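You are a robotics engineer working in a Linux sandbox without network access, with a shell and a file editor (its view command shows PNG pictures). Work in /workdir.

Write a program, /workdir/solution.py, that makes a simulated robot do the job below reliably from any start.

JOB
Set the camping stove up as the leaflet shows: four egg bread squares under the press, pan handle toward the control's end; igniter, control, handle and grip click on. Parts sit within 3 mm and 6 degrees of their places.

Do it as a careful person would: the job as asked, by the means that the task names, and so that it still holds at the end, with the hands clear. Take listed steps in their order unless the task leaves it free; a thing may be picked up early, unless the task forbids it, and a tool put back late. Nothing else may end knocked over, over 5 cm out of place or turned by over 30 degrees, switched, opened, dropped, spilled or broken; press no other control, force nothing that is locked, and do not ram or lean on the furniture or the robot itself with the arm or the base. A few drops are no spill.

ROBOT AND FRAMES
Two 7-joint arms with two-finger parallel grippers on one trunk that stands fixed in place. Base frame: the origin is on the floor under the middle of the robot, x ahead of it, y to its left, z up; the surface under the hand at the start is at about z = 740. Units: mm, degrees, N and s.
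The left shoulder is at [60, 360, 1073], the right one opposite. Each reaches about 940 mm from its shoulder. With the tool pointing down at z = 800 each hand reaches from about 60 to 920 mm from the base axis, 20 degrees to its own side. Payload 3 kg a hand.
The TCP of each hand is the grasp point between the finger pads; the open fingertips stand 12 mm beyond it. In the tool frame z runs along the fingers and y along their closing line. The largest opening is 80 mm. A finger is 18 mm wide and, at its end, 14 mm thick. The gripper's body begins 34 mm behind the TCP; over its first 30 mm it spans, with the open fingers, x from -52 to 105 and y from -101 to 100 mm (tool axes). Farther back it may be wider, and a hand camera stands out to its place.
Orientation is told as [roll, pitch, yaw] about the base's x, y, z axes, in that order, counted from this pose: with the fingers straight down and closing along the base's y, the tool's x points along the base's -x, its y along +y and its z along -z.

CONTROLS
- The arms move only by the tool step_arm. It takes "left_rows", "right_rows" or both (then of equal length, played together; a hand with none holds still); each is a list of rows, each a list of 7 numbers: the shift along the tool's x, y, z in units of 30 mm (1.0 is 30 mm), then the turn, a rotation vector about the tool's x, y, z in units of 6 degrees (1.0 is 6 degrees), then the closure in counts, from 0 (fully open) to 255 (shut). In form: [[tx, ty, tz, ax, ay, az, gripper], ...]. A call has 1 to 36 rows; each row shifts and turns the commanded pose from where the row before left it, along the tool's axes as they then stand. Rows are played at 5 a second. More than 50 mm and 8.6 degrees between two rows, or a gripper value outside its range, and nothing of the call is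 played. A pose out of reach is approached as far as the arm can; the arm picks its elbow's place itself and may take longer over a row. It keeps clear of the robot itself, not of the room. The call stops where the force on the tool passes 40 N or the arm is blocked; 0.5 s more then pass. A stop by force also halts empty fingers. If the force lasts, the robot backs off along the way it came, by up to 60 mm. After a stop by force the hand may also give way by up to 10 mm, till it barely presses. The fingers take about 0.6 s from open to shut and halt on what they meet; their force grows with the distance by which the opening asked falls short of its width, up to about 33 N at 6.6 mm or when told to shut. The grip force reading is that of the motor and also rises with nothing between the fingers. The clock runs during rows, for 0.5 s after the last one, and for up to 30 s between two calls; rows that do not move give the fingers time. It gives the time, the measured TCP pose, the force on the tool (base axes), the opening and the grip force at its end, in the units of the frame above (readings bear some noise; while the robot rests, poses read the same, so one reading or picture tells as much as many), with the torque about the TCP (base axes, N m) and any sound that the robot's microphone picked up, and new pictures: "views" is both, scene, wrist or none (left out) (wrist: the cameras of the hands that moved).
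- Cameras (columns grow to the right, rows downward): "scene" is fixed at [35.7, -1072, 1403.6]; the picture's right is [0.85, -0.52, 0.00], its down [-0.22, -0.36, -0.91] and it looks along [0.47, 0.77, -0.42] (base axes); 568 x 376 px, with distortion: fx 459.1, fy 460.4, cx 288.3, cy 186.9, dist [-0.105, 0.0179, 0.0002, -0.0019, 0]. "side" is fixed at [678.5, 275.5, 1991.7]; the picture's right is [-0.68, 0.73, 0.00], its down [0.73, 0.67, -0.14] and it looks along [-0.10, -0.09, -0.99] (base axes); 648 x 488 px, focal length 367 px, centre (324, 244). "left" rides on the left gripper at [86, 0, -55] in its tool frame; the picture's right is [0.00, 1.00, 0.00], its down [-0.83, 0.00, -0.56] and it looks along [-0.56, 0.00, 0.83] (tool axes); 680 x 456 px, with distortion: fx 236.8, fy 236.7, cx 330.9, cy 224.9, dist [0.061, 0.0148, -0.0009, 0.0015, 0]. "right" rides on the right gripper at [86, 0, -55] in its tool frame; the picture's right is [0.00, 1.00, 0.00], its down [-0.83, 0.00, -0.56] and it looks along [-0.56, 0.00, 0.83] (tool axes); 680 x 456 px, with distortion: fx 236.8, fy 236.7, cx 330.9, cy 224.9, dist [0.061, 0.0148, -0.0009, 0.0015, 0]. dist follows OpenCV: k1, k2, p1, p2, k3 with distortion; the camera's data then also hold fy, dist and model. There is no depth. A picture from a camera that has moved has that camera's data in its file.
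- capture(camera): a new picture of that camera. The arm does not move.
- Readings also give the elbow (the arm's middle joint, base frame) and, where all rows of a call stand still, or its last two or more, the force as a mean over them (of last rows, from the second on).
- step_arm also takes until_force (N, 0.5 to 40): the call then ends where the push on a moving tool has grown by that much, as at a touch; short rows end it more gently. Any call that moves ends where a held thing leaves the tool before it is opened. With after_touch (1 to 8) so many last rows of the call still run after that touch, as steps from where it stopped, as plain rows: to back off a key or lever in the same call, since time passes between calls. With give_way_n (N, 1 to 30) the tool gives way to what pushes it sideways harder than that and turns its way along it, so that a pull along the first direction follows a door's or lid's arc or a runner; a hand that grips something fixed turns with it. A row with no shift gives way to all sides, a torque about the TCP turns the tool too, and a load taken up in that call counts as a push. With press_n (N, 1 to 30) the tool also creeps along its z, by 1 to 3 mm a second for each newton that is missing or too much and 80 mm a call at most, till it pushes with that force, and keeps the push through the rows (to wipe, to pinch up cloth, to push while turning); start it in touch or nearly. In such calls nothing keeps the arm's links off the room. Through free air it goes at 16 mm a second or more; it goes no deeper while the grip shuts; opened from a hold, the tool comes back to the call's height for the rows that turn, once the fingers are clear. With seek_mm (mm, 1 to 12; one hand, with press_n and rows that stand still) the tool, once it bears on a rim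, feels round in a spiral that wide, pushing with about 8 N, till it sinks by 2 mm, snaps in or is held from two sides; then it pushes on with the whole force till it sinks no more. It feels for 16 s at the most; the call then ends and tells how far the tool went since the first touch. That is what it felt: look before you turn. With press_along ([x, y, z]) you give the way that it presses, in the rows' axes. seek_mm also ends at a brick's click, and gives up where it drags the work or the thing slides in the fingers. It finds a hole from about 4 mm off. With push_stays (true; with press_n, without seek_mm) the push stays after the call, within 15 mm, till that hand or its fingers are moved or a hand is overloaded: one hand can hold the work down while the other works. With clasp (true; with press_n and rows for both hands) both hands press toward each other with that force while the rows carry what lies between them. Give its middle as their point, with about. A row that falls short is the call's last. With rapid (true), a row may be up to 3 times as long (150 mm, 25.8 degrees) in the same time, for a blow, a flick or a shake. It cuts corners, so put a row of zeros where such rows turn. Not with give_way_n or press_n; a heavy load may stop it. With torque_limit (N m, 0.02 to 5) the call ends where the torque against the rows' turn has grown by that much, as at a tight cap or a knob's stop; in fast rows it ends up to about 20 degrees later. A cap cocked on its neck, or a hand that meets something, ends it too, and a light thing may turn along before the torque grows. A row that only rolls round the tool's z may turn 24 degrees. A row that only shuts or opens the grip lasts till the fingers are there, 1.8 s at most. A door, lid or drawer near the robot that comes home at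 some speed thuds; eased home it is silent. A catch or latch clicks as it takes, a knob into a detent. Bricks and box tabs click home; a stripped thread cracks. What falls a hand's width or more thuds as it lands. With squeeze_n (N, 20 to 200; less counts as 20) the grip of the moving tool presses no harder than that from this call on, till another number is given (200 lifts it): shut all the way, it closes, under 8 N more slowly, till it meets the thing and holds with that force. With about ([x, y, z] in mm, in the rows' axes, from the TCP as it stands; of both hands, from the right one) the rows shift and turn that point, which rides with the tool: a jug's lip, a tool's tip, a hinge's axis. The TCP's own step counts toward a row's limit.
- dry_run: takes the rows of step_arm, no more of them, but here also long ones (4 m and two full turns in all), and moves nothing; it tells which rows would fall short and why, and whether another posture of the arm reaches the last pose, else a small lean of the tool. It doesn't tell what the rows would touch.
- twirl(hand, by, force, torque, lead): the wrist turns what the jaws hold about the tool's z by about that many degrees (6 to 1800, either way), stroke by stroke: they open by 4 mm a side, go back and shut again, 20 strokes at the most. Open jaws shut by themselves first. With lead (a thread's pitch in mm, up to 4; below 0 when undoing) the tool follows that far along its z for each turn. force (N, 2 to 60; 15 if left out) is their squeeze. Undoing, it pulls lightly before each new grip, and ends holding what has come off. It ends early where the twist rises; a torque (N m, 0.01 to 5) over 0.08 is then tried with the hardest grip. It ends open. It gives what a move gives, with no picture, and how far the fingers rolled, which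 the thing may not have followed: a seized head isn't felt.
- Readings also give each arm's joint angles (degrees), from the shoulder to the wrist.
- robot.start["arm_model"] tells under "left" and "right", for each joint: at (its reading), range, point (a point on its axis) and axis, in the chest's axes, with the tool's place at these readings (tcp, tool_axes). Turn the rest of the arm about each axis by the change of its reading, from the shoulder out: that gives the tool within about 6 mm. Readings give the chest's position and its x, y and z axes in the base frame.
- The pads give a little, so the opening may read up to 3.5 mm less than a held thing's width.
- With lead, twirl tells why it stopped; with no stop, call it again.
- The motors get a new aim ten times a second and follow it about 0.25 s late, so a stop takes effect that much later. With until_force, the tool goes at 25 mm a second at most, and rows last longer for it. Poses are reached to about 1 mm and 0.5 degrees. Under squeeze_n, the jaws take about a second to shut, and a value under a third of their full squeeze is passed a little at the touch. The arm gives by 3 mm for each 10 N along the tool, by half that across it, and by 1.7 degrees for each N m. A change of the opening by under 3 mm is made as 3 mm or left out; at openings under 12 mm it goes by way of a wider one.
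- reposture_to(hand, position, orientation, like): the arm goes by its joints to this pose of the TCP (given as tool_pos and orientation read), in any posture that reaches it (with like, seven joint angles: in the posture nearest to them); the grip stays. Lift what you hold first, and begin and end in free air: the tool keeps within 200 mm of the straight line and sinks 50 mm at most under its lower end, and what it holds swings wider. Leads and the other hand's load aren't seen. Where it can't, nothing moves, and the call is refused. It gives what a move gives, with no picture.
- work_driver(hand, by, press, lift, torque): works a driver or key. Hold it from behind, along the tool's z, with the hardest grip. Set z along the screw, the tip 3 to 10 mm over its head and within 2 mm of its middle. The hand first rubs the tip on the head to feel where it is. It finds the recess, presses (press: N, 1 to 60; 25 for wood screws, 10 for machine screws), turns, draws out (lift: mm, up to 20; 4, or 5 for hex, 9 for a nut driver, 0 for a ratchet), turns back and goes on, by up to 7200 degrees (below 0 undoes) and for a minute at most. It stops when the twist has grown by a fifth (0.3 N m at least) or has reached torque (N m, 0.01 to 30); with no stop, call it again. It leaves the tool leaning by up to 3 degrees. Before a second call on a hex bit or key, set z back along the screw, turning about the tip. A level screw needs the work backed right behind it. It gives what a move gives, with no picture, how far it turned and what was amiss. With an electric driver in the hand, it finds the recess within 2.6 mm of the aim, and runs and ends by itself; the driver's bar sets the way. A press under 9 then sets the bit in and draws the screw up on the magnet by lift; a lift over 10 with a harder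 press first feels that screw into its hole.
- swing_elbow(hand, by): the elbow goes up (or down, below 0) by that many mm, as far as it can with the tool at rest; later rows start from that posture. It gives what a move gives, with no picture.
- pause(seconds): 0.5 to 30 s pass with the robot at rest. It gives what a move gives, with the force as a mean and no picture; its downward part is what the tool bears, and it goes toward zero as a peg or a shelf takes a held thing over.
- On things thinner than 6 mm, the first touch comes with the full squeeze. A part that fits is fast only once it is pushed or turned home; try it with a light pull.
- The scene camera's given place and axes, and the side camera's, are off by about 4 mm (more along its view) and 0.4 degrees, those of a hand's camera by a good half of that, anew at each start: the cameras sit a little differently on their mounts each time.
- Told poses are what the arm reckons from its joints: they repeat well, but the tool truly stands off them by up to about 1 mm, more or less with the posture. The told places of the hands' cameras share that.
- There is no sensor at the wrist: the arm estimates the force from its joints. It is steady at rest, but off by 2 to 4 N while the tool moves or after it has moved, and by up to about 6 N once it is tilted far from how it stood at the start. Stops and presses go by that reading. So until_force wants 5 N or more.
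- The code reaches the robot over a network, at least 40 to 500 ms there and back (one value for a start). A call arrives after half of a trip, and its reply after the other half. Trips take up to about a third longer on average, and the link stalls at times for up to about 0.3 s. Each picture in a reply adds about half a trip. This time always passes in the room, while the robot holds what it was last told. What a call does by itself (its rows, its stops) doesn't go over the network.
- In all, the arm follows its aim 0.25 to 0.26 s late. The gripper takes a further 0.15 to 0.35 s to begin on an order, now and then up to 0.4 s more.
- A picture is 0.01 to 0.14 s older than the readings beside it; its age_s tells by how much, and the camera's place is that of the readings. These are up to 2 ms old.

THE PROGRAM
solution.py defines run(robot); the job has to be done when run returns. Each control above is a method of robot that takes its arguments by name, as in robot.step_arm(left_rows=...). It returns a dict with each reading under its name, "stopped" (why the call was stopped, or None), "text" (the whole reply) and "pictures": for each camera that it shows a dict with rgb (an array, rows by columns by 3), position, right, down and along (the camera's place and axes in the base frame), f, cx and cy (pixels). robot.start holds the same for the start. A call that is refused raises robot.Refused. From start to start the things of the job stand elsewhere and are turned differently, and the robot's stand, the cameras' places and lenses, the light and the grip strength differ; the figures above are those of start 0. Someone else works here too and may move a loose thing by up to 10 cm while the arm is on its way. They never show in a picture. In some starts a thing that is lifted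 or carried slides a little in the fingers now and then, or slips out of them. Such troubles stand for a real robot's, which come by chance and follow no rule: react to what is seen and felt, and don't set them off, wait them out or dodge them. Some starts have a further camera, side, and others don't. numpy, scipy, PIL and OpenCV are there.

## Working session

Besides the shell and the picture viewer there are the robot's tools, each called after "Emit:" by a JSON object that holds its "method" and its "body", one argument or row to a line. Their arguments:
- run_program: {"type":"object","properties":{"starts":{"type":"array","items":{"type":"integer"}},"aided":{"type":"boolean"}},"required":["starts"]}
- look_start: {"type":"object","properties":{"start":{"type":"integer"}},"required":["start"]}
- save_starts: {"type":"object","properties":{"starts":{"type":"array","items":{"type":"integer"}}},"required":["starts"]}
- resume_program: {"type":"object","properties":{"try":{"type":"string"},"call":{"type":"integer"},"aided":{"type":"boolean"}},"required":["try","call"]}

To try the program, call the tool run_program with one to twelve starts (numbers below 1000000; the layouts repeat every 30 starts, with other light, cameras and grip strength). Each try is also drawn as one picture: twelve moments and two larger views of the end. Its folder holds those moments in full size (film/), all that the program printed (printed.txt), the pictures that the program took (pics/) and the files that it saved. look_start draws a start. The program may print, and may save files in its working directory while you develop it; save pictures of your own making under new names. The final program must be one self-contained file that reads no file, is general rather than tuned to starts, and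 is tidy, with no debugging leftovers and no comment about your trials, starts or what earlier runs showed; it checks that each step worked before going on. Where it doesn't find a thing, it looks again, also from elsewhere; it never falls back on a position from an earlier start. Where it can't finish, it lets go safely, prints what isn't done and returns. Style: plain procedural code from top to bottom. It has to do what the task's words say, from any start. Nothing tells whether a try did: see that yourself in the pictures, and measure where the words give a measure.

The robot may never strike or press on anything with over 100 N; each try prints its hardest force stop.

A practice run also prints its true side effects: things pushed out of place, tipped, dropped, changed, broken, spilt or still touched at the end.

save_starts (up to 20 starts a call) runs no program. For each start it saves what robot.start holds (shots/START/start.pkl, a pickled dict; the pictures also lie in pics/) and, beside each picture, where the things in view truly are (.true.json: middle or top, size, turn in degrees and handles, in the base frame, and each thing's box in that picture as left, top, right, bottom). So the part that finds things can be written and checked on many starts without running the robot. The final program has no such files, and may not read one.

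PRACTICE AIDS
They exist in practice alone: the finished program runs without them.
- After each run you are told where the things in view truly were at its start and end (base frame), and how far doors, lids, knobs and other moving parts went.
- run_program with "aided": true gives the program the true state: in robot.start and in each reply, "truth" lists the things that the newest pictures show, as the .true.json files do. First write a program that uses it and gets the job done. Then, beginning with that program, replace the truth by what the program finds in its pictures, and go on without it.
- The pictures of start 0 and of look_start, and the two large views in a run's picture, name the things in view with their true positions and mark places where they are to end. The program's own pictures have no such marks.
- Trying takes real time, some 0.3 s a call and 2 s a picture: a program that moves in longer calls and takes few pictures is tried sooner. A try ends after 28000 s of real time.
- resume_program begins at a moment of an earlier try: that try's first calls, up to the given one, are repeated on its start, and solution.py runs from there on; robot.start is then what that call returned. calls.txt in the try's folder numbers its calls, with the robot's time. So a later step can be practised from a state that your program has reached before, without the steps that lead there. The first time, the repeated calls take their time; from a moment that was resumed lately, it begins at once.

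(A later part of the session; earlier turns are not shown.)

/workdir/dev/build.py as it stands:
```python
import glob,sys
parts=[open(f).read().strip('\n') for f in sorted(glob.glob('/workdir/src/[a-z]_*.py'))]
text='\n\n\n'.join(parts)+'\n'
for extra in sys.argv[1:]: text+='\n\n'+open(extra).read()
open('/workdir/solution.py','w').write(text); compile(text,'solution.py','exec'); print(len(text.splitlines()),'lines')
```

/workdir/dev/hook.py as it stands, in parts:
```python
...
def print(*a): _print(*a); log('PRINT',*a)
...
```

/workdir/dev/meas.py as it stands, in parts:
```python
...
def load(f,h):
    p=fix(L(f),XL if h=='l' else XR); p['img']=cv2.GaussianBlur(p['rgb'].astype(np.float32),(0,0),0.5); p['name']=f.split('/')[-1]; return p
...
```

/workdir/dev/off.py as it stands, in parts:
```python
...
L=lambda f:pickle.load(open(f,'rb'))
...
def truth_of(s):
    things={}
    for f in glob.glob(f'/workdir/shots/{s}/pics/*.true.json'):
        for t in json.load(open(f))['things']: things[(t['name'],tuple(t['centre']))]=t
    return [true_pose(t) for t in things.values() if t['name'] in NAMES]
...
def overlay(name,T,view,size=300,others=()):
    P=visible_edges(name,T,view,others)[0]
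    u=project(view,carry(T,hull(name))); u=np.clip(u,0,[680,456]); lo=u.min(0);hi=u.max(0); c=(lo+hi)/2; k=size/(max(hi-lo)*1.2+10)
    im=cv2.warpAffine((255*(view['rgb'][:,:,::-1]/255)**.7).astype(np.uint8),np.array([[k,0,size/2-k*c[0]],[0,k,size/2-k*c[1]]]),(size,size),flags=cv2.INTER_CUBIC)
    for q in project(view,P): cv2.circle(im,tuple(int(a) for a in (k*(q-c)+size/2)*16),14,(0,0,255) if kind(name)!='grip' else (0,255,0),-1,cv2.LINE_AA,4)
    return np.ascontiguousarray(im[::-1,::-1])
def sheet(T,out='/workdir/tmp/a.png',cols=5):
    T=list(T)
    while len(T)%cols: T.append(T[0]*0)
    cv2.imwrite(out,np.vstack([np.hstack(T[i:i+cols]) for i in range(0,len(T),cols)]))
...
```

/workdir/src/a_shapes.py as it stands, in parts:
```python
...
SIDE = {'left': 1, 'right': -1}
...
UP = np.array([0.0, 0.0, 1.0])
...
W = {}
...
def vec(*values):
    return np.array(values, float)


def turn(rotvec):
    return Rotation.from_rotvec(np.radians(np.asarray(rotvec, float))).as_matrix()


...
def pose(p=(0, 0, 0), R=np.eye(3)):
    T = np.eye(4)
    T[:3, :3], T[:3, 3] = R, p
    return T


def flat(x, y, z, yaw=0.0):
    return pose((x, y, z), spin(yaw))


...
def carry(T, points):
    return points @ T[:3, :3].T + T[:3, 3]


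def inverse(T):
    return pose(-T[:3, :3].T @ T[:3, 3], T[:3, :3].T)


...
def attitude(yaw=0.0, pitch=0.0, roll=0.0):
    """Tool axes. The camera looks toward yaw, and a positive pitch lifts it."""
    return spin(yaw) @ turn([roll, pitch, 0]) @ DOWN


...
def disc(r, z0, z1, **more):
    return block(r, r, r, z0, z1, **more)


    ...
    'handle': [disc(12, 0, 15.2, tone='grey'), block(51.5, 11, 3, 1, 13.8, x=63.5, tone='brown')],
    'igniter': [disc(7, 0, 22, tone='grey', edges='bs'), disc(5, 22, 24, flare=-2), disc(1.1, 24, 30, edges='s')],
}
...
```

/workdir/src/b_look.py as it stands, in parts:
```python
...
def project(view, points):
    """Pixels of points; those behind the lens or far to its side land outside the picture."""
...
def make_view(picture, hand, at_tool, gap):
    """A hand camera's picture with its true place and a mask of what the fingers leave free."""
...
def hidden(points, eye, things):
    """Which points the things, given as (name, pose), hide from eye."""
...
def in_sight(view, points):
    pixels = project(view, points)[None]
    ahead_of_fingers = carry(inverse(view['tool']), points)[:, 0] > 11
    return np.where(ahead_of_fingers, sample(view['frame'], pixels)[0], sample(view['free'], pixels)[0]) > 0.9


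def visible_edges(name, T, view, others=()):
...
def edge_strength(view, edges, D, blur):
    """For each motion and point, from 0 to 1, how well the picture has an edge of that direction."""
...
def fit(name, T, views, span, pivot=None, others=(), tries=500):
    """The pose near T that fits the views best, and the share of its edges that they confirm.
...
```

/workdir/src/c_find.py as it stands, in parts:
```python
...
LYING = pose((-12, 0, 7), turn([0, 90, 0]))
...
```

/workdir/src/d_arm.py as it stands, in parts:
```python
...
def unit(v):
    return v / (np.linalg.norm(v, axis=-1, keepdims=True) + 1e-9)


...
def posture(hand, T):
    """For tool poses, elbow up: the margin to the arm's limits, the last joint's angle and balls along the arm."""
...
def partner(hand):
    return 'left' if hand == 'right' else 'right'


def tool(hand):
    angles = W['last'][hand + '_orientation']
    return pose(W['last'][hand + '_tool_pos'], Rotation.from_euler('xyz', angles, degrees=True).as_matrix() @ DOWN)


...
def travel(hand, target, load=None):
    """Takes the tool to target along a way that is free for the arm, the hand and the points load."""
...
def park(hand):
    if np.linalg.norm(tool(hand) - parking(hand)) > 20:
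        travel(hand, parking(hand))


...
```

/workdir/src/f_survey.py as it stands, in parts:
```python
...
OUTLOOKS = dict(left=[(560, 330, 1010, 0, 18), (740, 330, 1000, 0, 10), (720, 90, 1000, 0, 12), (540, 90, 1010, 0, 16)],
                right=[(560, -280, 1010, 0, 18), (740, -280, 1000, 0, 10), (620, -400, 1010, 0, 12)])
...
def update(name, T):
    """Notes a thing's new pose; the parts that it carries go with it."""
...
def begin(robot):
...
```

View /workdir/runs/017_start6/film.png

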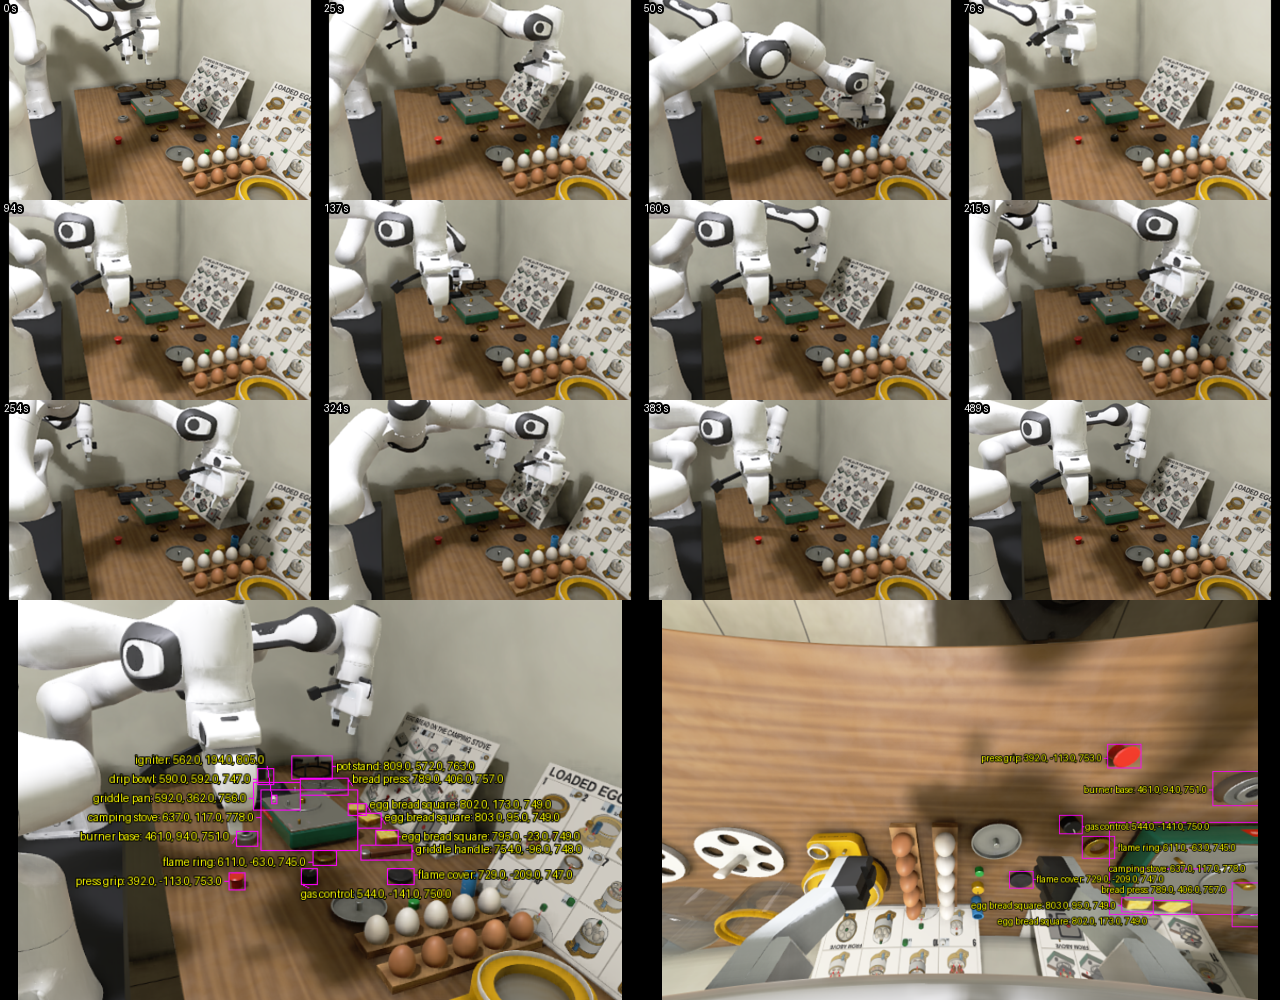

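```bash
cd /workdir && head -c 1500 runs/017_start6/calls.txt; echo; grep -n "" runs/017_start6/calls.txt | sed -n 165,175p | cut -c1-300; cat dev/off.py; ls runs/017_start6/pics | head -5; cat runs/017_start6/pics/$(ls runs/017_start6/pics | grep json | head -1) | head -c 900
```

```text
1 3.6 s step_arm
2 4.4 s step_arm
3 6.5 s step_arm
4 6.6 s capture
5 9.1 s step_arm
6 9.2 s capture
7 12.2 s step_arm
8 12.3 s capture
9 14.8 s step_arm
10 14.9 s capture
11 18.7 s step_arm
12 19.5 s step_arm
13 22.4 s step_arm
14 22.5 s capture
15 25.0 s step_arm
16 25.1 s capture
17 27.6 s step_arm
18 27.8 s capture
19 38.8 s step_arm
20 43.3 s step_arm
21 43.4 s capture
22 44.9 s step_arm
23 47.3 s step_arm
24 48.5 s step_arm
25 50.2 s step_arm
26 56.6 s step_arm
27 56.8 s capture
28 58.3 s step_arm
29 60.7 s step_arm
30 62.0 s step_arm
31 63.6 s step_arm
32 63.7 s capture
33 67.0 s step_arm
34 68.0 s step_arm
35 76.2 s step_arm
36 78.6 s step_arm
37 79.4 s step_arm
38 82.1 s step_arm
39 82.2 s capture
40 84.8 s step_arm
41 84.9 s capture
42 87.8 s step_arm
43 88.0 s capture
44 90.5 s step_arm
45 90.7 s capture
46 94.4 s step_arm
47 96.2 s step_arm
48 99.1 s step_arm
49 99.2 s capture
50 101.8 s step_arm
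51 102.0 s capture
52 104.5 s step_arm
53 104.6 s capture
54 118.0 s step_arm
55 119.4 s step_arm
56 123.9 s step_arm
57 124.0 s capture
58 125.6 s step_arm
59 127.8 s step_arm
60 129.0 s step_arm
61 130.6 s step_arm
62 136.5 s step_arm
63 136.6 s capture
64 138.8 s step_arm
65 140.8 s step_arm
66 142.0 s step_arm
67 143.6 s step_arm
68 143.8 s capture
69 145.3 s step_arm
70 148.9 s step_arm
71 149.0 s capture
72 150.8 s step_arm
73 152.0 s step_arm
74 154.6 s step_arm
75 154.7 s capture
76 157.3 s step_arm
77 157.4 s capture
78 160.3 s step_arm
79 160.4 s capture
80 163.0
165:165 348.4 s step_arm
166:166 348.5 s capture
167:167 351.1 s step_arm
168:168 351.2 s capture
169:169 353.8 s step_arm
170:170 353.9 s capture
171:171 354.9 s step_arm
172:172 355.0 s capture
173:173 356.0 s step_arm
174:174 356.8 s step_arm
175:175 359.7 s step_arm
# offline helpers: exec the src modules, load survey data
import glob,pickle,sys,time,json,warnings
warnings.simplefilter('ignore')
for f in sorted(glob.glob('/workdir/src/[a-z]_*.py')): exec(compile(open(f).read(),f,'exec'))
np.set_printoptions(suppress=True,precision=2,linewidth=170)
L=lambda f:pickle.load(open(f,'rb'))
NAMES={'camping stove':'stove','drip bowl':'bowl','burner base':'base','flame ring':'ring','flame cover':'cover','pot stand':'stand','griddle pan':'pan','egg bread square':'bread','bread press':'press','igniter':'igniter','gas control':'control','griddle handle':'handle','press grip':'grip'}
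def true_pose(t):
    n=NAMES[t['name']]; off={'stove':(0,7,0),'pan':(16.5,0,0),'handle':(51.5,0,0)}.get(n,(0,0,0)); p=np.array(t['centre'],float)-spin(t['yaw'])@off; p[2]=t['foot_top_z'][0]
    return n,flat(*p,t['yaw'])
def truth_of(s):
    things={}
    for f in glob.glob(f'/workdir/shots/{s}/pics/*.true.json'):
        for t in json.load(open(f))['things']: things[(t['name'],tuple(t['centre']))]=t
    return [true_pose(t) for t in things.values() if t['name'] in NAMES]
def tool_of(r,h): return pose(r[h+'_tool_pos'],Rotation.from_euler('xyz',r[h+'_orientation'],degrees=True).as_matrix()@DOWN)
def cal_start(s):
    d=L(f'/workdir/shots/{s}/start.pkl'); W['lens']={}
    for h in SIDE: calibrate(h,d['pictures'][h],tool_of(d,h),d[h+'_finger_gap'])
    return d
def old_view(f,h=None):
    p=L(f); h=p.get('hand',h); at=pose(p['position'],np.c_[p['right'],p['down'],p['along']])
    if 'tool' in p: T=pose(*p['tool'])
    else: T=at@inverse(pose(LENS,np.c_[[0,1,0],[-.82646,0,-.563],[-.563,0,.82646]]))
    v=make_view(p,h,T,p.get('gap',80)); v['name']=f.split('/')[-1][:-4]; return v
def overlay(name,T,view,size=300,others=()):
    P=visible_edges(name,T,view,others)[0]
    u=project(view,carry(T,hull(name))); u=np.clip(u,0,[680,456]); lo=u.min(0);hi=u.max(0); c=(lo+hi)/2; k=size/(max(hi-lo)*1.2+10)
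    im=cv2.warpAffine((255*(view['rgb'][:,:,::-1]/255)**.7).astype(np.uint8),np.array([[k,0,size/2-k*c[0]],[0,k,size/2-k*c[1]]]),(size,size),flags=cv2.INTER_CUBIC)
    for q in project(view,P): cv2.circle(im,tuple(int(a) for a in (k*(q-c)+size/2)*16),14,(0,0,255) if kind(name)!='grip' else (0,255,0),-1,cv2.LINE_AA,4)
    return np.ascontiguousarray(im[::-1,::-1])
def sheet(T,out='/workdir/tmp/a.png',cols=5):
    T=list(T)
    while len(T)%cols: T.append(T[0]*0)
    cv2.imwrite(out,np.vstack([np.hstack(T[i:i+cols]) for i in range(0,len(T),cols)]))
def loopfit(name,groups):
    """groups: [(T,views,span)], prints corrected (half size, z) of each edge loop"""
    keys=[(k,e) for k,s in enumerate(SHAPES[name]) for e in s['edges'] if e!='s']; nk=len(keys); x=np.zeros(2*nk+6*len(groups))
    def geo(k,e):
        s=SHAPES[name][k]; return {'t':(s['z1'],0),'b':(s['z0'],s['flare']),'i':(s['z1'],s['wall']),'u':(s['z0'],s['wall'])}[e]
    for reach in (3,2,1.5,1.5,1.5):
        pri=np.r_[np.full(2*nk,1/2**2),np.concatenate([1/np.maximum(np.array(g[2],float),1e-3)**2 for g in groups])]; H=np.diag(pri); b=-pri*x; cnt=np.zeros(nk)
        for gi,(T,views,span) in enumerate(groups):
            o=2*nk+6*gi
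            for v in views:
                for n,(k,e) in enumerate(keys):
                    P,Tn=loop(SHAPES[name][k],*geo(k,e),1.5); N=np.cross(Tn,UP); eye=v['at'][:3,3]
                    ok=in_sight(v,carry(T,P))&~hidden(carry(T,P),eye,[(name,T)])
                    if ok.sum()<3: continue
                    P,Tn,N=P[ok],Tn[ok],N[ok]
                    def f(x): 
                        D=nudges(x[None,o:o+6],pose(T[:3,3])); u,nn=trace(v,(carry(T,P+x[2*n]*N+x[2*n+1]*UP),Tn@T[:3,:3].T),D); return u[0],nn[0]
                    u,nn=f(x); m,fo=nearest_edges(v,u,nn,reach); J=np.zeros((len(x),len(u)))
                    for j in [2*n,2*n+1,*range(o,o+6)]: J[j]=((f(x+1e-3*np.eye(len(x))[j])[0]-u)*nn).sum(1)/1e-3
                    w=fo/(1+(m/(.4*reach))**2); H+=(J*w)@J.T; b+=(J*w)@m; cnt[n]+=w.sum()/len(groups)
        x+=np.linalg.solve(H,b)
    for n,(k,e) in enumerate(keys[:8]):
        z,ins=geo(k,e); print(f'   {name} solid {k} {e}: b={SHAPES[name][k]["b"]-ins+x[2*n]:.2f} z={z+x[2*n+1]:.2f} (d {x[2*n]:+.2f} {x[2*n+1]:+.2f}) n={cnt[n]:.0f}')
000_left.json
000_left.png
000_right.json
000_right.png
000_scene.json
{"position": [427.3, 219.5, 1076.7], "right": [0.0011, 1.0, 0.0009], "down": [0.8258, -0.0014, 0.5639], "along": [0.5639, 0.0001, -0.8258], "f": 236.8, "cx": 330.9, "cy": 224.9, "fy": 236.7, "dist": [0.061, 0.0148, -0.0009, 0.0015, 0], "model": "radial", "age_s": 0.03}
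```

```bash
cd /workdir && python3 - <<'E'
import pickle,numpy as np
s=pickle.load(open('shots/6/start.pkl','rb'))
m=s['arm_model']['left']
for k in m: print(k,np.round(np.array(m[k],float),2).tolist())
print(s['text'][:1500] if 'text' in s else s.keys())
E
```

```text
at [12.32, -8.96, 4.84, 136.62, 0.95, 52.29, 16.53]
range [[-164.0, 164.0], [-99.0, 99.0], [-164.0, 164.0], [6.0, 174.0], [-164.0, 164.0], [-33.0, 179.0], [-209.0, 119.0]]
point [[60.0, 360.0, 0.0], [60.0, 360.0, 0.0], [11.9, 370.5, 312.1], [89.8, 346.4, 324.9], [429.1, 244.3, 155.4], [429.1, 244.3, 155.4], [513.5, 219.3, 48.5]]
axis [[0.0, 0.0, -1.0], [0.21, 0.98, 0.0], [0.15, -0.03, -0.99], [0.29, 0.96, 0.01], [-0.76, 0.22, 0.61], [0.28, 0.96, 0.0], [-0.0, 0.0, 1.0]]
slides [0.0, 0.0, 0.0, 0.0, 0.0, 0.0, 0.0]
tcp [513.5, 219.3, -51.5]
tool_axes [[-1.0, -0.0, -0.0], [-0.0, 1.0, 0.0], [0.0, 0.0, -1.0]]
t: 0.0
left_tool_pos: [513.7, 219.3, 1021.3]
left_orientation: [0.0, 0.0, 0.0]
left_force: [0.0, 0.0, 0.0]
left_wrist_torque: [0.0, 0.0, 0.0]
left_finger_gap: 80.1
left_grasp_force: 0.0
left_joint angles: [12.3, -9.0, 4.8, 136.6, 0.9, 52.3, 16.5]
left_elbow: [89.9, 345.9, 1398.1]
right_tool_pos: [489.9, -183.5, 1105.4]
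right_orientation: [0.0, 0.0, 0.0]
right_force: [0.0, 0.0, 0.0]
right_wrist_torque: [0.0, 0.0, 0.0]
right_finger_gap: 80.1
right_grasp_force: 0.0
right_joint angles: [13.1, -15.9, 8.6, 130.6, 2.6, 65.2, 20.3]
right_elbow: [48.9, -349.9, 1399.0]
chest position: [-0.0, 0.2, 1073.0]
chest axes: [[1.0, 0.0, 0.0], [0.0, 1.0, 0.0], [0.0, 0.0, 1.0]]
```

```bash
cd /workdir && ls runs/017_start6/film; cat > tmp/probe.py <<'E'
def run(robot):
    s=robot.start
    for h in ('left','right'): print(h,s[h+'_tool_pos'],s[h+'_orientation'],s[h+'_joint angles'],s[h+'_elbow'])
E
cp tmp/probe.py solution.py; grep -n "34[0-9]\.\|33[0-9]\." runs/017_start6/calls.txt
```

```text
00_0s.png
01_25s.png
02_50s.png
03_76s.png
04_94s.png
05_137s.png
06_160s.png
07_215s.png
08_254s.png
09_324s.png
10_383s.png
11_489s.png
162:162 342.6 s step_arm
163:163 345.7 s step_arm
164:164 346.5 s step_arm
165:165 348.4 s step_arm
166:166 348.5 s capture
```

Emit:
{"method": "resume_program", "body": {
  "try": "017_start6",
  "call": 163
}}

```text
start 6: the program ran to its end; ended at 346 s after 0 calls; force stops 1, the hardest at 49 N; side effects: none; picture: runs/018_start6/film.png
truly, at the start (base frame, mm): camping stove middle [637.0, 117.0, 778.0], turned -88.0 degrees; drip bowl middle [590.0, 592.0, 747.0], turned 42.0 degrees; burner base middle [461.0, 94.0, 751.0], turned 50.0 degrees; flame ring middle [611.0, -63.0, 745.0], turned 151.0 degrees; flame cover middle [729.0, -209.0, 747.0], turned 178.0 degrees; pot stand middle [809.0, 572.0, 763.0], turned 5.0 degrees; griddle pan middle [592.0, 362.0, 756.0], turned -4.0 degrees; egg bread square middle [735.0, 292.0, 749.0], turned -87.0 degrees; egg bread square middle [802.0, 173.0, 749.0], turned 153.0 degrees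; egg bread square middle [803.0, 95.0, 749.0], turned -79.0 degrees; egg bread square middle [795.0, -23.0, 749.0], turned -102.0 degrees; bread press middle [789.0, 406.0, 757.0], turned -94.0 degrees; igniter middle [817.0, -220.0, 747.0], turned 65.0 degrees; gas control middle [544.0, -141.0, 750.0], turned -59.0 degrees; griddle handle middle [754.0, -96.0, 748.0], turned -6.0 degrees; press grip middle [392.0, -113.0, 753.0], turned 59.0 degrees
truly, at the end (base frame, mm): camping stove middle [637.0, 117.0, 778.0], turned -88.0 degrees; drip bowl middle [590.0, 592.0, 747.0], turned 42.0 degrees; burner base middle [461.0, 94.0, 751.0], turned 50.0 degrees; flame ring middle [611.0, -63.0, 745.0], turned 151.0 degrees; flame cover middle [729.0, -209.0, 747.0], turned 178.0 degrees; pot stand middle [809.0, 572.0, 763.0], turned 5.0 degrees; griddle pan middle [592.0, 362.0, 756.0], turned -4.0 degrees; egg bread square middle [735.0, 292.0, 749.0], turned -87.0 degrees; egg bread square middle [802.0, 173.0, 749.0], turned 153.0 degrees; egg bread square middle [803.0, 95.0, 749.0], turned -79.0 degrees; egg bread square middle [795.0, -23.0, 749.0], turned -102.0 degrees; bread press middle [789.0, 406.0, 757.0], turned -94.0 degrees; igniter middle [562.0, 194.0, 805.0], turned 164.0 degrees; gas control middle [544.0, -141.0, 750.0], turned -59.0 degrees; griddle handle middle [754.0, -96.0, 748.0], turned -6.0 degrees; press grip middle [392.0, -113.0, 753.0], turned 59.0 degrees
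left [499.2, 245.8, 1020.1] [0.1, 4.9, 0.5] [106.9, -73.2, -72.8, 131.0, -62.0, 93.8, 61.4] [221.2, 620.0, 1188.0]
right [340.4, -380.2, 1019.8] [0.1, 0.1, 0.2] [-51.5, -65.8, 46.0, 164.6, 42.3, 77.0, -40.4] [-58.0, -116.0, 1255.0]
```

```bash
cd /workdir && cat >> dev/off.py <<'E'
def run_view(run,n):
    d=L(glob.glob(f'/workdir/runs/{run:03d}_*/v{n:03d}.pkl')[0]); d['rgb']=cv2.imdecode(d['jpg'],1)
    W.setdefault('lens',{})[d['hand']]=inverse(d['tool'])@d['at']
    v=make_view(d,d['hand'],d['tool'],d['gap']); v.update(things=d['things'],load=d['load'],truth=d['truth'],n=n); return v
def crop(view,p,half=25,size=300,gamma=.7):
    c=project(view,np.array(p,float)); k=size/(2*half*view['f']/((np.array(p)-view['at'][:3,3])@view['at'][:3,2]))
    im=cv2.warpAffine((255*(view['rgb'][:,:,::-1]/255)**gamma).astype(np.uint8),np.array([[k,0,size/2-k*c[0]],[0,k,size/2-k*c[1]]]),(size,size),flags=cv2.INTER_CUBIC)
    return np.ascontiguousarray(im[::-1,::-1])
E
cat > tmp/i1.py <<'E'
exec(open('/workdir/dev/off.py').read())
T=[]
for n in (6,8,9,10,18,19,20,21):
    v=run_view(17,n)
    if v['load']: P=v['tool']@v['load']['held']
    else: P=v['things'].get('igniter',run_view(17,8)['things']['igniter'])
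    T+=[crop(v,carry(P,vec(0,0,12)),size=240)]
    print(n,P[:3,3],P[:3,2])
sheet(T,cols=4)
E
python3 tmp/i1.py
```

```text
6 [ 812.01 -230.69  747.  ] [0.4  0.92 0.  ]
8 [ 812.01 -230.69  747.  ] [0.4  0.92 0.  ]
9 [407.91 235.15 796.77] [-0.5  -0.87  0.  ]
10 [408.5  235.39 747.  ] [-0.5  -0.87  0.  ]
18 [397.72 215.86 747.  ] [0.49 0.87 0.  ]
19 [566.42 205.67 848.73] [0. 0. 1.]
20 [565.84 206.25 797.8 ] [0. 0. 1.]
21 [564.53 203.61 797.8 ] [0. 0. 1.]
```

View /workdir/tmp/a.png

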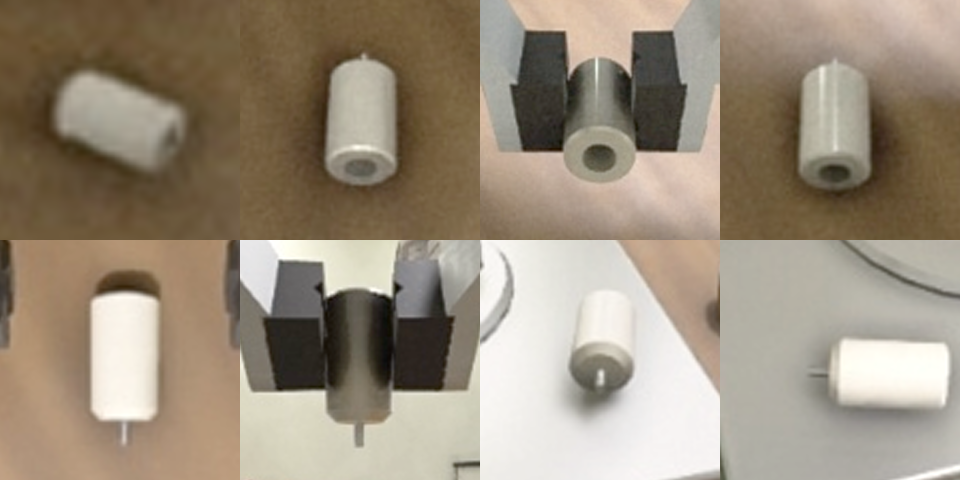

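```bash
cd /workdir
python3 - <<'E'
exec(open('/workdir/dev/off.py').read())
import collections
R=collections.defaultdict(list)
for s in range(20):
    for n,T in truth_of(s): R[n].append((*T[:2,3],s))
for n,v in R.items():
    v=np.array(v); print(n,len(v),v[:,:2].min(0),v[:,:2].max(0))
print(np.round(R['stove']).tolist())
E
cat > tmp/el.py <<'E'
def run(robot):
    begin(robot)
    def show(tag):
        for h in SIDE:
            print(tag,h[0],W['last'][h+'_tool_pos'],W['last'][h+'_joint angles'],'elbow err',W['last'][h+'_elbow']-posture(h,tool(h)[None])[2][0,-1])
    global parking
    parking=lambda hand: pose((420,380*SIDE[hand],1150),attitude())
    for k in range(3):
        for hand,places in OUTLOOKS.items():
            park(partner(hand))
            for x,y,z,yaw,pitch in places: travel(hand,pose((x,y,z),attitude(yaw,pitch)))
        show(f'round{k}')
    park('left')
    for k in range(2):
        for x,y,z,yaw,pitch in [(500,-100,950,120,40),(600,100,950,120,-45),(800,-200,950,0,10),(400,-100,950,200,0)]:
            travel('right',pose((x,y,z),attitude(yaw,pitch)));show(f'work{k}')
    for h in SIDE:
        W['last']=robot.swing_elbow(hand=h,by=200); print(W['last']['t'],W['last']['text'][:200].replace('\n',' '),W['last']['stopped']); show('swung')
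E
python3 dev/build.py tmp/el.py
```

```text
stove 20 [526.69 -41.  ] [645.   116.76]
bowl 20 [463. 400.] [659. 592.]
base 20 [ 386. -356.] [707.  94.]
ring 20 [ 379. -296.] [865.  38.]
cover 20 [ 477. -402.] [ 935. -136.]
stand 20 [780. 412.] [915. 576.]
pan 20 [491.75 177.  ] [642.48 363.15]
bread 80 [ 429. -386.] [844. 320.]
press 20 [764. 204.] [919. 406.]
igniter 20 [ 389. -325.] [878.  68.]
control 20 [ 401. -309.] [933.  -3.]
handle 20 [ 380.38 -292.43] [921.58  65.51]
grip 20 [ 392. -406.] [ 934. -113.]
[[602.0, 72.0, 0.0], [634.0, -40.0, 1.0], [621.0, 65.0, 2.0], [645.0, 58.0, 3.0], [599.0, 57.0, 4.0], [527.0, 66.0, 5.0], [630.0, 117.0, 6.0], [627.0, -27.0, 7.0], [642.0, 73.0, 8.0], [637.0, 17.0, 9.0], [625.0, 78.0, 10.0], [640.0, 54.0, 11.0], [635.0, -40.0, 12.0], [643.0, 104.0, 13.0], [627.0, -41.0, 14.0], [635.0, -40.0, 15.0], [640.0, -14.0, 16.0], [590.0, 72.0, 17.0], [559.0, 10.0, 18.0], [612.0, 67.0, 19.0]]
1579 lines
```

Emit:
{"method": "run_program", "body": {
  "starts": [6],
  "aided": true
}}

```text
start 6: the program ran to its end; ended at 119 s after 37 calls; force stops 0; side effects: none; picture: runs/019_start6/film.png
truly, at the start (base frame, mm): camping stove middle [637.0, 117.0, 778.0], turned -88.0 degrees; drip bowl middle [590.0, 592.0, 747.0], turned 42.0 degrees; burner base middle [461.0, 94.0, 751.0], turned 50.0 degrees; flame ring middle [611.0, -63.0, 745.0], turned 151.0 degrees; flame cover middle [729.0, -209.0, 747.0], turned 178.0 degrees; pot stand middle [809.0, 572.0, 763.0], turned 5.0 degrees; griddle pan middle [592.0, 362.0, 756.0], turned -4.0 degrees; egg bread square middle [735.0, 292.0, 749.0], turned -87.0 degrees; egg bread square middle [802.0, 173.0, 749.0], turned 153.0 degrees; egg bread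 square middle [803.0, 95.0, 749.0], turned -79.0 degrees; egg bread square middle [795.0, -23.0, 749.0], turned -102.0 degrees; bread press middle [789.0, 406.0, 757.0], turned -94.0 degrees; igniter middle [817.0, -220.0, 747.0], turned 65.0 degrees; gas control middle [544.0, -141.0, 750.0], turned -59.0 degrees; griddle handle middle [754.0, -96.0, 748.0], turned -6.0 degrees; press grip middle [392.0, -113.0, 753.0], turned 59.0 degrees
truly, at the end (base frame, mm): camping stove middle [637.0, 117.0, 778.0], turned -88.0 degrees; drip bowl middle [590.0, 592.0, 747.0], turned 42.0 degrees; burner base middle [461.0, 94.0, 751.0], turned 50.0 degrees; flame ring middle [611.0, -63.0, 745.0], turned 151.0 degrees; flame cover middle [729.0, -209.0, 747.0], turned 178.0 degrees; pot stand middle [809.0, 572.0, 763.0], turned 5.0 degrees; griddle pan middle [592.0, 362.0, 756.0], turned -4.0 degrees; egg bread square middle [735.0, 292.0, 749.0], turned -87.0 degrees; egg bread square middle [802.0, 173.0, 749.0], turned 153.0 degrees; egg bread square middle [803.0, 95.0, 749.0], turned -79.0 degrees; egg bread square middle [795.0, -23.0, 749.0], turned -102.0 degrees; bread press middle [789.0, 406.0, 757.0], turned -94.0 degrees; igniter middle [817.0, -220.0, 747.0], turned 65.0 degrees; gas control middle [544.0, -141.0, 750.0], turned -59.0 degrees; griddle handle middle [754.0, -96.0, 748.0], turned -6.0 degrees; press grip middle [392.0, -113.0, 753.0], turned 59.0 degrees
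.1, 53.7, -100.6] elbow err [ 50.54797641 -86.32042373 -25.20745895]
work0 l [420.6, 380.4, 1149.6] [22.1, -38.7, -20.2, 140.7, -12.8, 76.5, 9.0] elbow err [ 2.80705307 84.46090536 -9.11232311]
work0 r [799.9, -199.4, 951.2] [11.4, 58.5, 0.7, 43.3, 1.5, 87.9, 11.7] elbow err [-0.444      -0.65665961  1.02937748]
work0 l [420.6, 380.3, 1149.6] [22.1, -38.7, -20.2, 140.7, -12.8, 76.5, 9.0] elbow err [ 2.81457755 84.42835    -9.11009227]
work0 r [399.5, -100.6, 949.6] [8.5, -10.7, 29.5, 149.3, 7.8, 40.3, -168.5] elbow err [-17.47874517  23.9684633   -1.24831508]
work1 l [420.6, 380.4, 1149.6] [22.1, -38.7, -20.2, 140.7, -12.8, 76.5, 9.0] elbow err [ 2.80705307 84.46090536 -9.11232311]
work1 r [500.0, -99.4, 949.8] [7.4, 11.8, 35.8, 126.9, -51.0, 66.4, -45.6] elbow err [ 23.88979188 -24.32025556  -1.96151446]
work1 l [420.6, 380.3, 1149.7] [22.1, -38.7, -20.2, 140.7, -12.8, 76.5, 9.0] elbow err [ 2.81992025 84.4286478  -9.1079966 ]
work1 r [600.2, 100.0, 949.4] [-11.2, 53.5, 56.4, 90.9, 3.7, 51.8, -91.5] elbow err [  68.92041114 -118.61344525  -51.2844904 ]
work1 l [420.7, 380.1, 1149.6] [22.0, -38.7, -20.2, 140.7, -12.8, 76.5, 9.0] elbow err [ 2.72782372 84.35579066 -9.14557357]
work1 r [801.0, -199.3, 950.3] [7.1, 59.4, 10.8, 42.4, -7.0, 88.3, 14.1] elbow err [ 2.45619281 -9.51401668 -2.2190408 ]
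work1 l [420.6, 380.3, 1149.6] [22.0, -38.7, -20.2, 140.7, -12.8, 76.5, 9.0] elbow err [ 2.81457755 84.42835    -9.11009227]
work1 r [400.1, -100.8, 950.0] [-8.2, -13.5, 46.7, 149.2, 14.9, 41.0, -173.3] elbow err [-33.44274373  44.07608638  -5.18940614]
117.9 t: 117.9 left_tool_pos: [421.2, 380.6, 1149.6] left_orientation: [0.0, 0.0, -0.1] left_force: [0.4, 0.8, 0.8] left_wrist_torque: [-0.06, 0.06, -0.01] left_finger_gap: 80.1 left_grasp_force: 0.1 left_j None
swung l [421.2, 380.6, 1149.6] [11.9, -36.8, -12.2, 140.9, -7.5, 75.5, 3.9] elbow err [ 0.28182811 49.38036903 -3.45561734]
swung r [400.2, -100.7, 950.0] [-8.1, -13.5, 46.6, 149.2, 14.8, 41.0, -173.8] elbow err [-33.54423965  43.99722976  -5.17783178]
118.8 t: 118.8 left_tool_pos: [421.1, 380.3, 1149.7] left_orientation: [0.0, 0.0, -0.1] left_force: [0.5, 0.7, 0.8] left_wrist_torque: [-0.06, 0.09, -0.01] left_finger_gap: 80.1 left_grasp_force: 0.1 left_j None
swung l [421.1, 380.3, 1149.7] [11.9, -36.8, -12.2, 140.9, -7.5, 75.5, 3.9] elbow err [-0.58846972 49.39117075 -3.30712441]
swung r [400.2, -100.8, 950.0] [-8.1, -13.5, 46.6, 149.2, 14.8, 41.0, -173.8] elbow err [-33.50248882  44.03592817  -5.18294109]
```

```bash
cd /workdir && cut -c1-170 runs/019_start6/printed.txt | head -10; grep -n "swing\|reposture" -r runs/*/solution.py | head
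```

```text
round0 l [420.8, 379.7, 1150.3] [8.9, -36.4, -9.7, 140.8, -6.0, 75.5, 2.3] elbow err [ 6.53089303e-04  3.89658329e+01 -1.53477968e+00]
round0 r [619.4, -400.2, 1009.2] [1.1, 12.3, -5.2, 109.9, 0.3, 69.6, -4.3] elbow err [ 0.66949308  5.00205273 -0.36008095]
round1 l [421.7, 379.5, 1149.8] [15.1, -37.0, -14.7, 140.6, -8.9, 75.9, 5.2] elbow err [-0.13944747 59.21524533 -5.05024356]
round1 r [620.4, -399.9, 1009.5] [-1.1, 12.5, -2.9, 109.5, -0.3, 69.9, -4.1] elbow err [0.55206583 2.58042266 0.20523138]
round2 l [420.8, 380.3, 1149.6] [22.1, -38.7, -20.3, 140.7, -12.9, 76.5, 9.0] elbow err [ 2.61120767 84.4133461  -9.18986312]
round2 r [620.1, -400.0, 1009.8] [-3.8, 12.2, 0.0, 109.9, -0.7, 69.5, -3.7] elbow err [-0.43925837 -0.28675571 -0.30471655]
work0 l [420.7, 380.3, 1149.6] [22.1, -38.7, -20.3, 140.7, -12.9, 76.5, 9.0] elbow err [ 2.7128938  84.42084604 -9.14999698]
work0 r [499.4, -100.1, 949.3] [20.0, 10.3, 22.6, 127.5, -49.0, 64.4, -46.8] elbow err [ 13.23156523 -13.91098378  -1.40760897]
work0 l [420.7, 380.3, 1149.6] [22.1, -38.7, -20.2, 140.7, -12.9, 76.5, 9.0] elbow err [ 2.7128938  84.42084604 -9.14999698]
work0 r [600.9, 99.0, 949.6] [-2.7, 45.8, 43.8, 90.4, 19.1, 53.7, -100.6] elbow err [ 50.54797641 -86.32042373 -25.20745895]
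runs/016_start0/solution.py:916:        for (swing, lean), side in itertools.product(slants if pitch in (0, 20) else [], (-1, 1)):
runs/016_start0/solution.py:917:            take = pinch(name, x, y, z, yaw + side * swing, pitch, side * lean)
runs/016_start0/solution.py:924:        for yaw, swing, pitch in itertools.product((0, 90, 180, 270), (-20, 0, 20), (0, 15, 30)):
runs/016_start0/solution.py:925:            take, hold = (inverse(LYING) @ pinch(name, 0, 0, 0, yaw + s, pitch, floor=-0.7) for s in (swing, 0))
runs/016_start0/solution.py:926:            if swing or yaw % 180:
runs/016_start0/solution.py:927:                found.append(dict(take=take, hold=hold, fits=False, price=8 + abs(swing) / 4 + (pitch / 25) ** 2))
runs/016_start0/solution.py:1227:    swing = (6, 6, 3) if wide else (0, 0, 0)
runs/016_start0/solution.py:1228:    firm, firm_support = fit(name, T, [view], (2.5, 1.2, 0, *swing), at_tool)
runs/016_start0/solution.py:1229:    slid, slid_support = fit(name, T, [view], (12, 1.2, 12, swing[0], 14, swing[2]), at_tool, tries=1500)
runs/016_start10/solution.py:916:        for (swing, lean), side in itertools.product(slants if pitch in (0, 20) else [], (-1, 1)):
```

```bash
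cd /workdir && python3 - <<'E'
import re
p='src/a_shapes.py'; s=open(p).read()
s=s.replace("""'igniter': [disc(7, 0, 22, tone='grey', edges='bs'), disc(5, 22, 24, flare=-2), disc(1.1, 24, 30, edges='s')],""",
"""'igniter': [disc(7, 0, 22, wall=3.7, tone='grey', edges='bus'), disc(5.5, 22, 24, flare=-1.5),
                disc(0.8, 24, 30, edges='s')],""")
open(p,'w').write(s)
E
cat > tmp/i2.py <<'E'
exec(open('/workdir/dev/off.py').read())
FLIP=pose((0,0,24),turn([180,0,0]))
def pin(view,T):
    axis=carry(T,np.arange(25.5,29.6,0.5)[:,None]*UP); eye=view['at'][:3,3]
    side=unit(np.cross(T[:3,2],axis[0]-eye))
    offs=np.arange(-3.2,3.21,.2)
    ok=in_sight(view,axis)&~hidden(axis,eye,[('igniter',T)])
    return ok.sum()
S=[]
for n in (6,8,10,18,20,21):
    v=run_view(17,n)
    P=v['things'].get('igniter',run_view(17,8)['things']['igniter'])
    if n>=20: P=flat(562,194,797.8,164)@LYING
    for Q in (P,P@FLIP):
        T,s=fit('igniter',Q,[v],(6,6,0,0,0,12))
        e=visible_edges('igniter',T,v); st=edge_strength(v,e,np.eye(4)[None],1.0)[0]
        print(n,round(s,2),len(st),round(st.sum(),1),carry(T,vec(0,0,12)))
        S.append(overlay('igniter',T,v,200))
sheet(S,cols=6)
E
python3 tmp/i2.py
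```

```text
6 0.47 70 33.2 [ 816.65 -219.58  747.  ]
6 0.5 60 29.9 [ 816.4  -220.17  747.  ]
8 0.59 66 39.2 [ 817.33 -219.81  747.  ]
8 0.62 60 37.1 [ 816.79 -220.93  747.  ]
10 0.56 66 36.7 [403.86 225.53 747.  ]
10 0.46 60 27.4 [404.67 226.9  747.  ]
18 0.54 72 38.7 [404.41 225.72 747.  ]
18 0.63 60 38.0 [404.26 225.41 747.  ]
20 0.09 60 5.6 [566.86 193.02 804.8 ]
20 0.11 72 8.0 [566.35 191.03 804.8 ]
21 0.17 58 9.6 [561.95 187.27 804.8 ]
21 0.21 66 13.7 [562.55 187.3  804.8 ]
```

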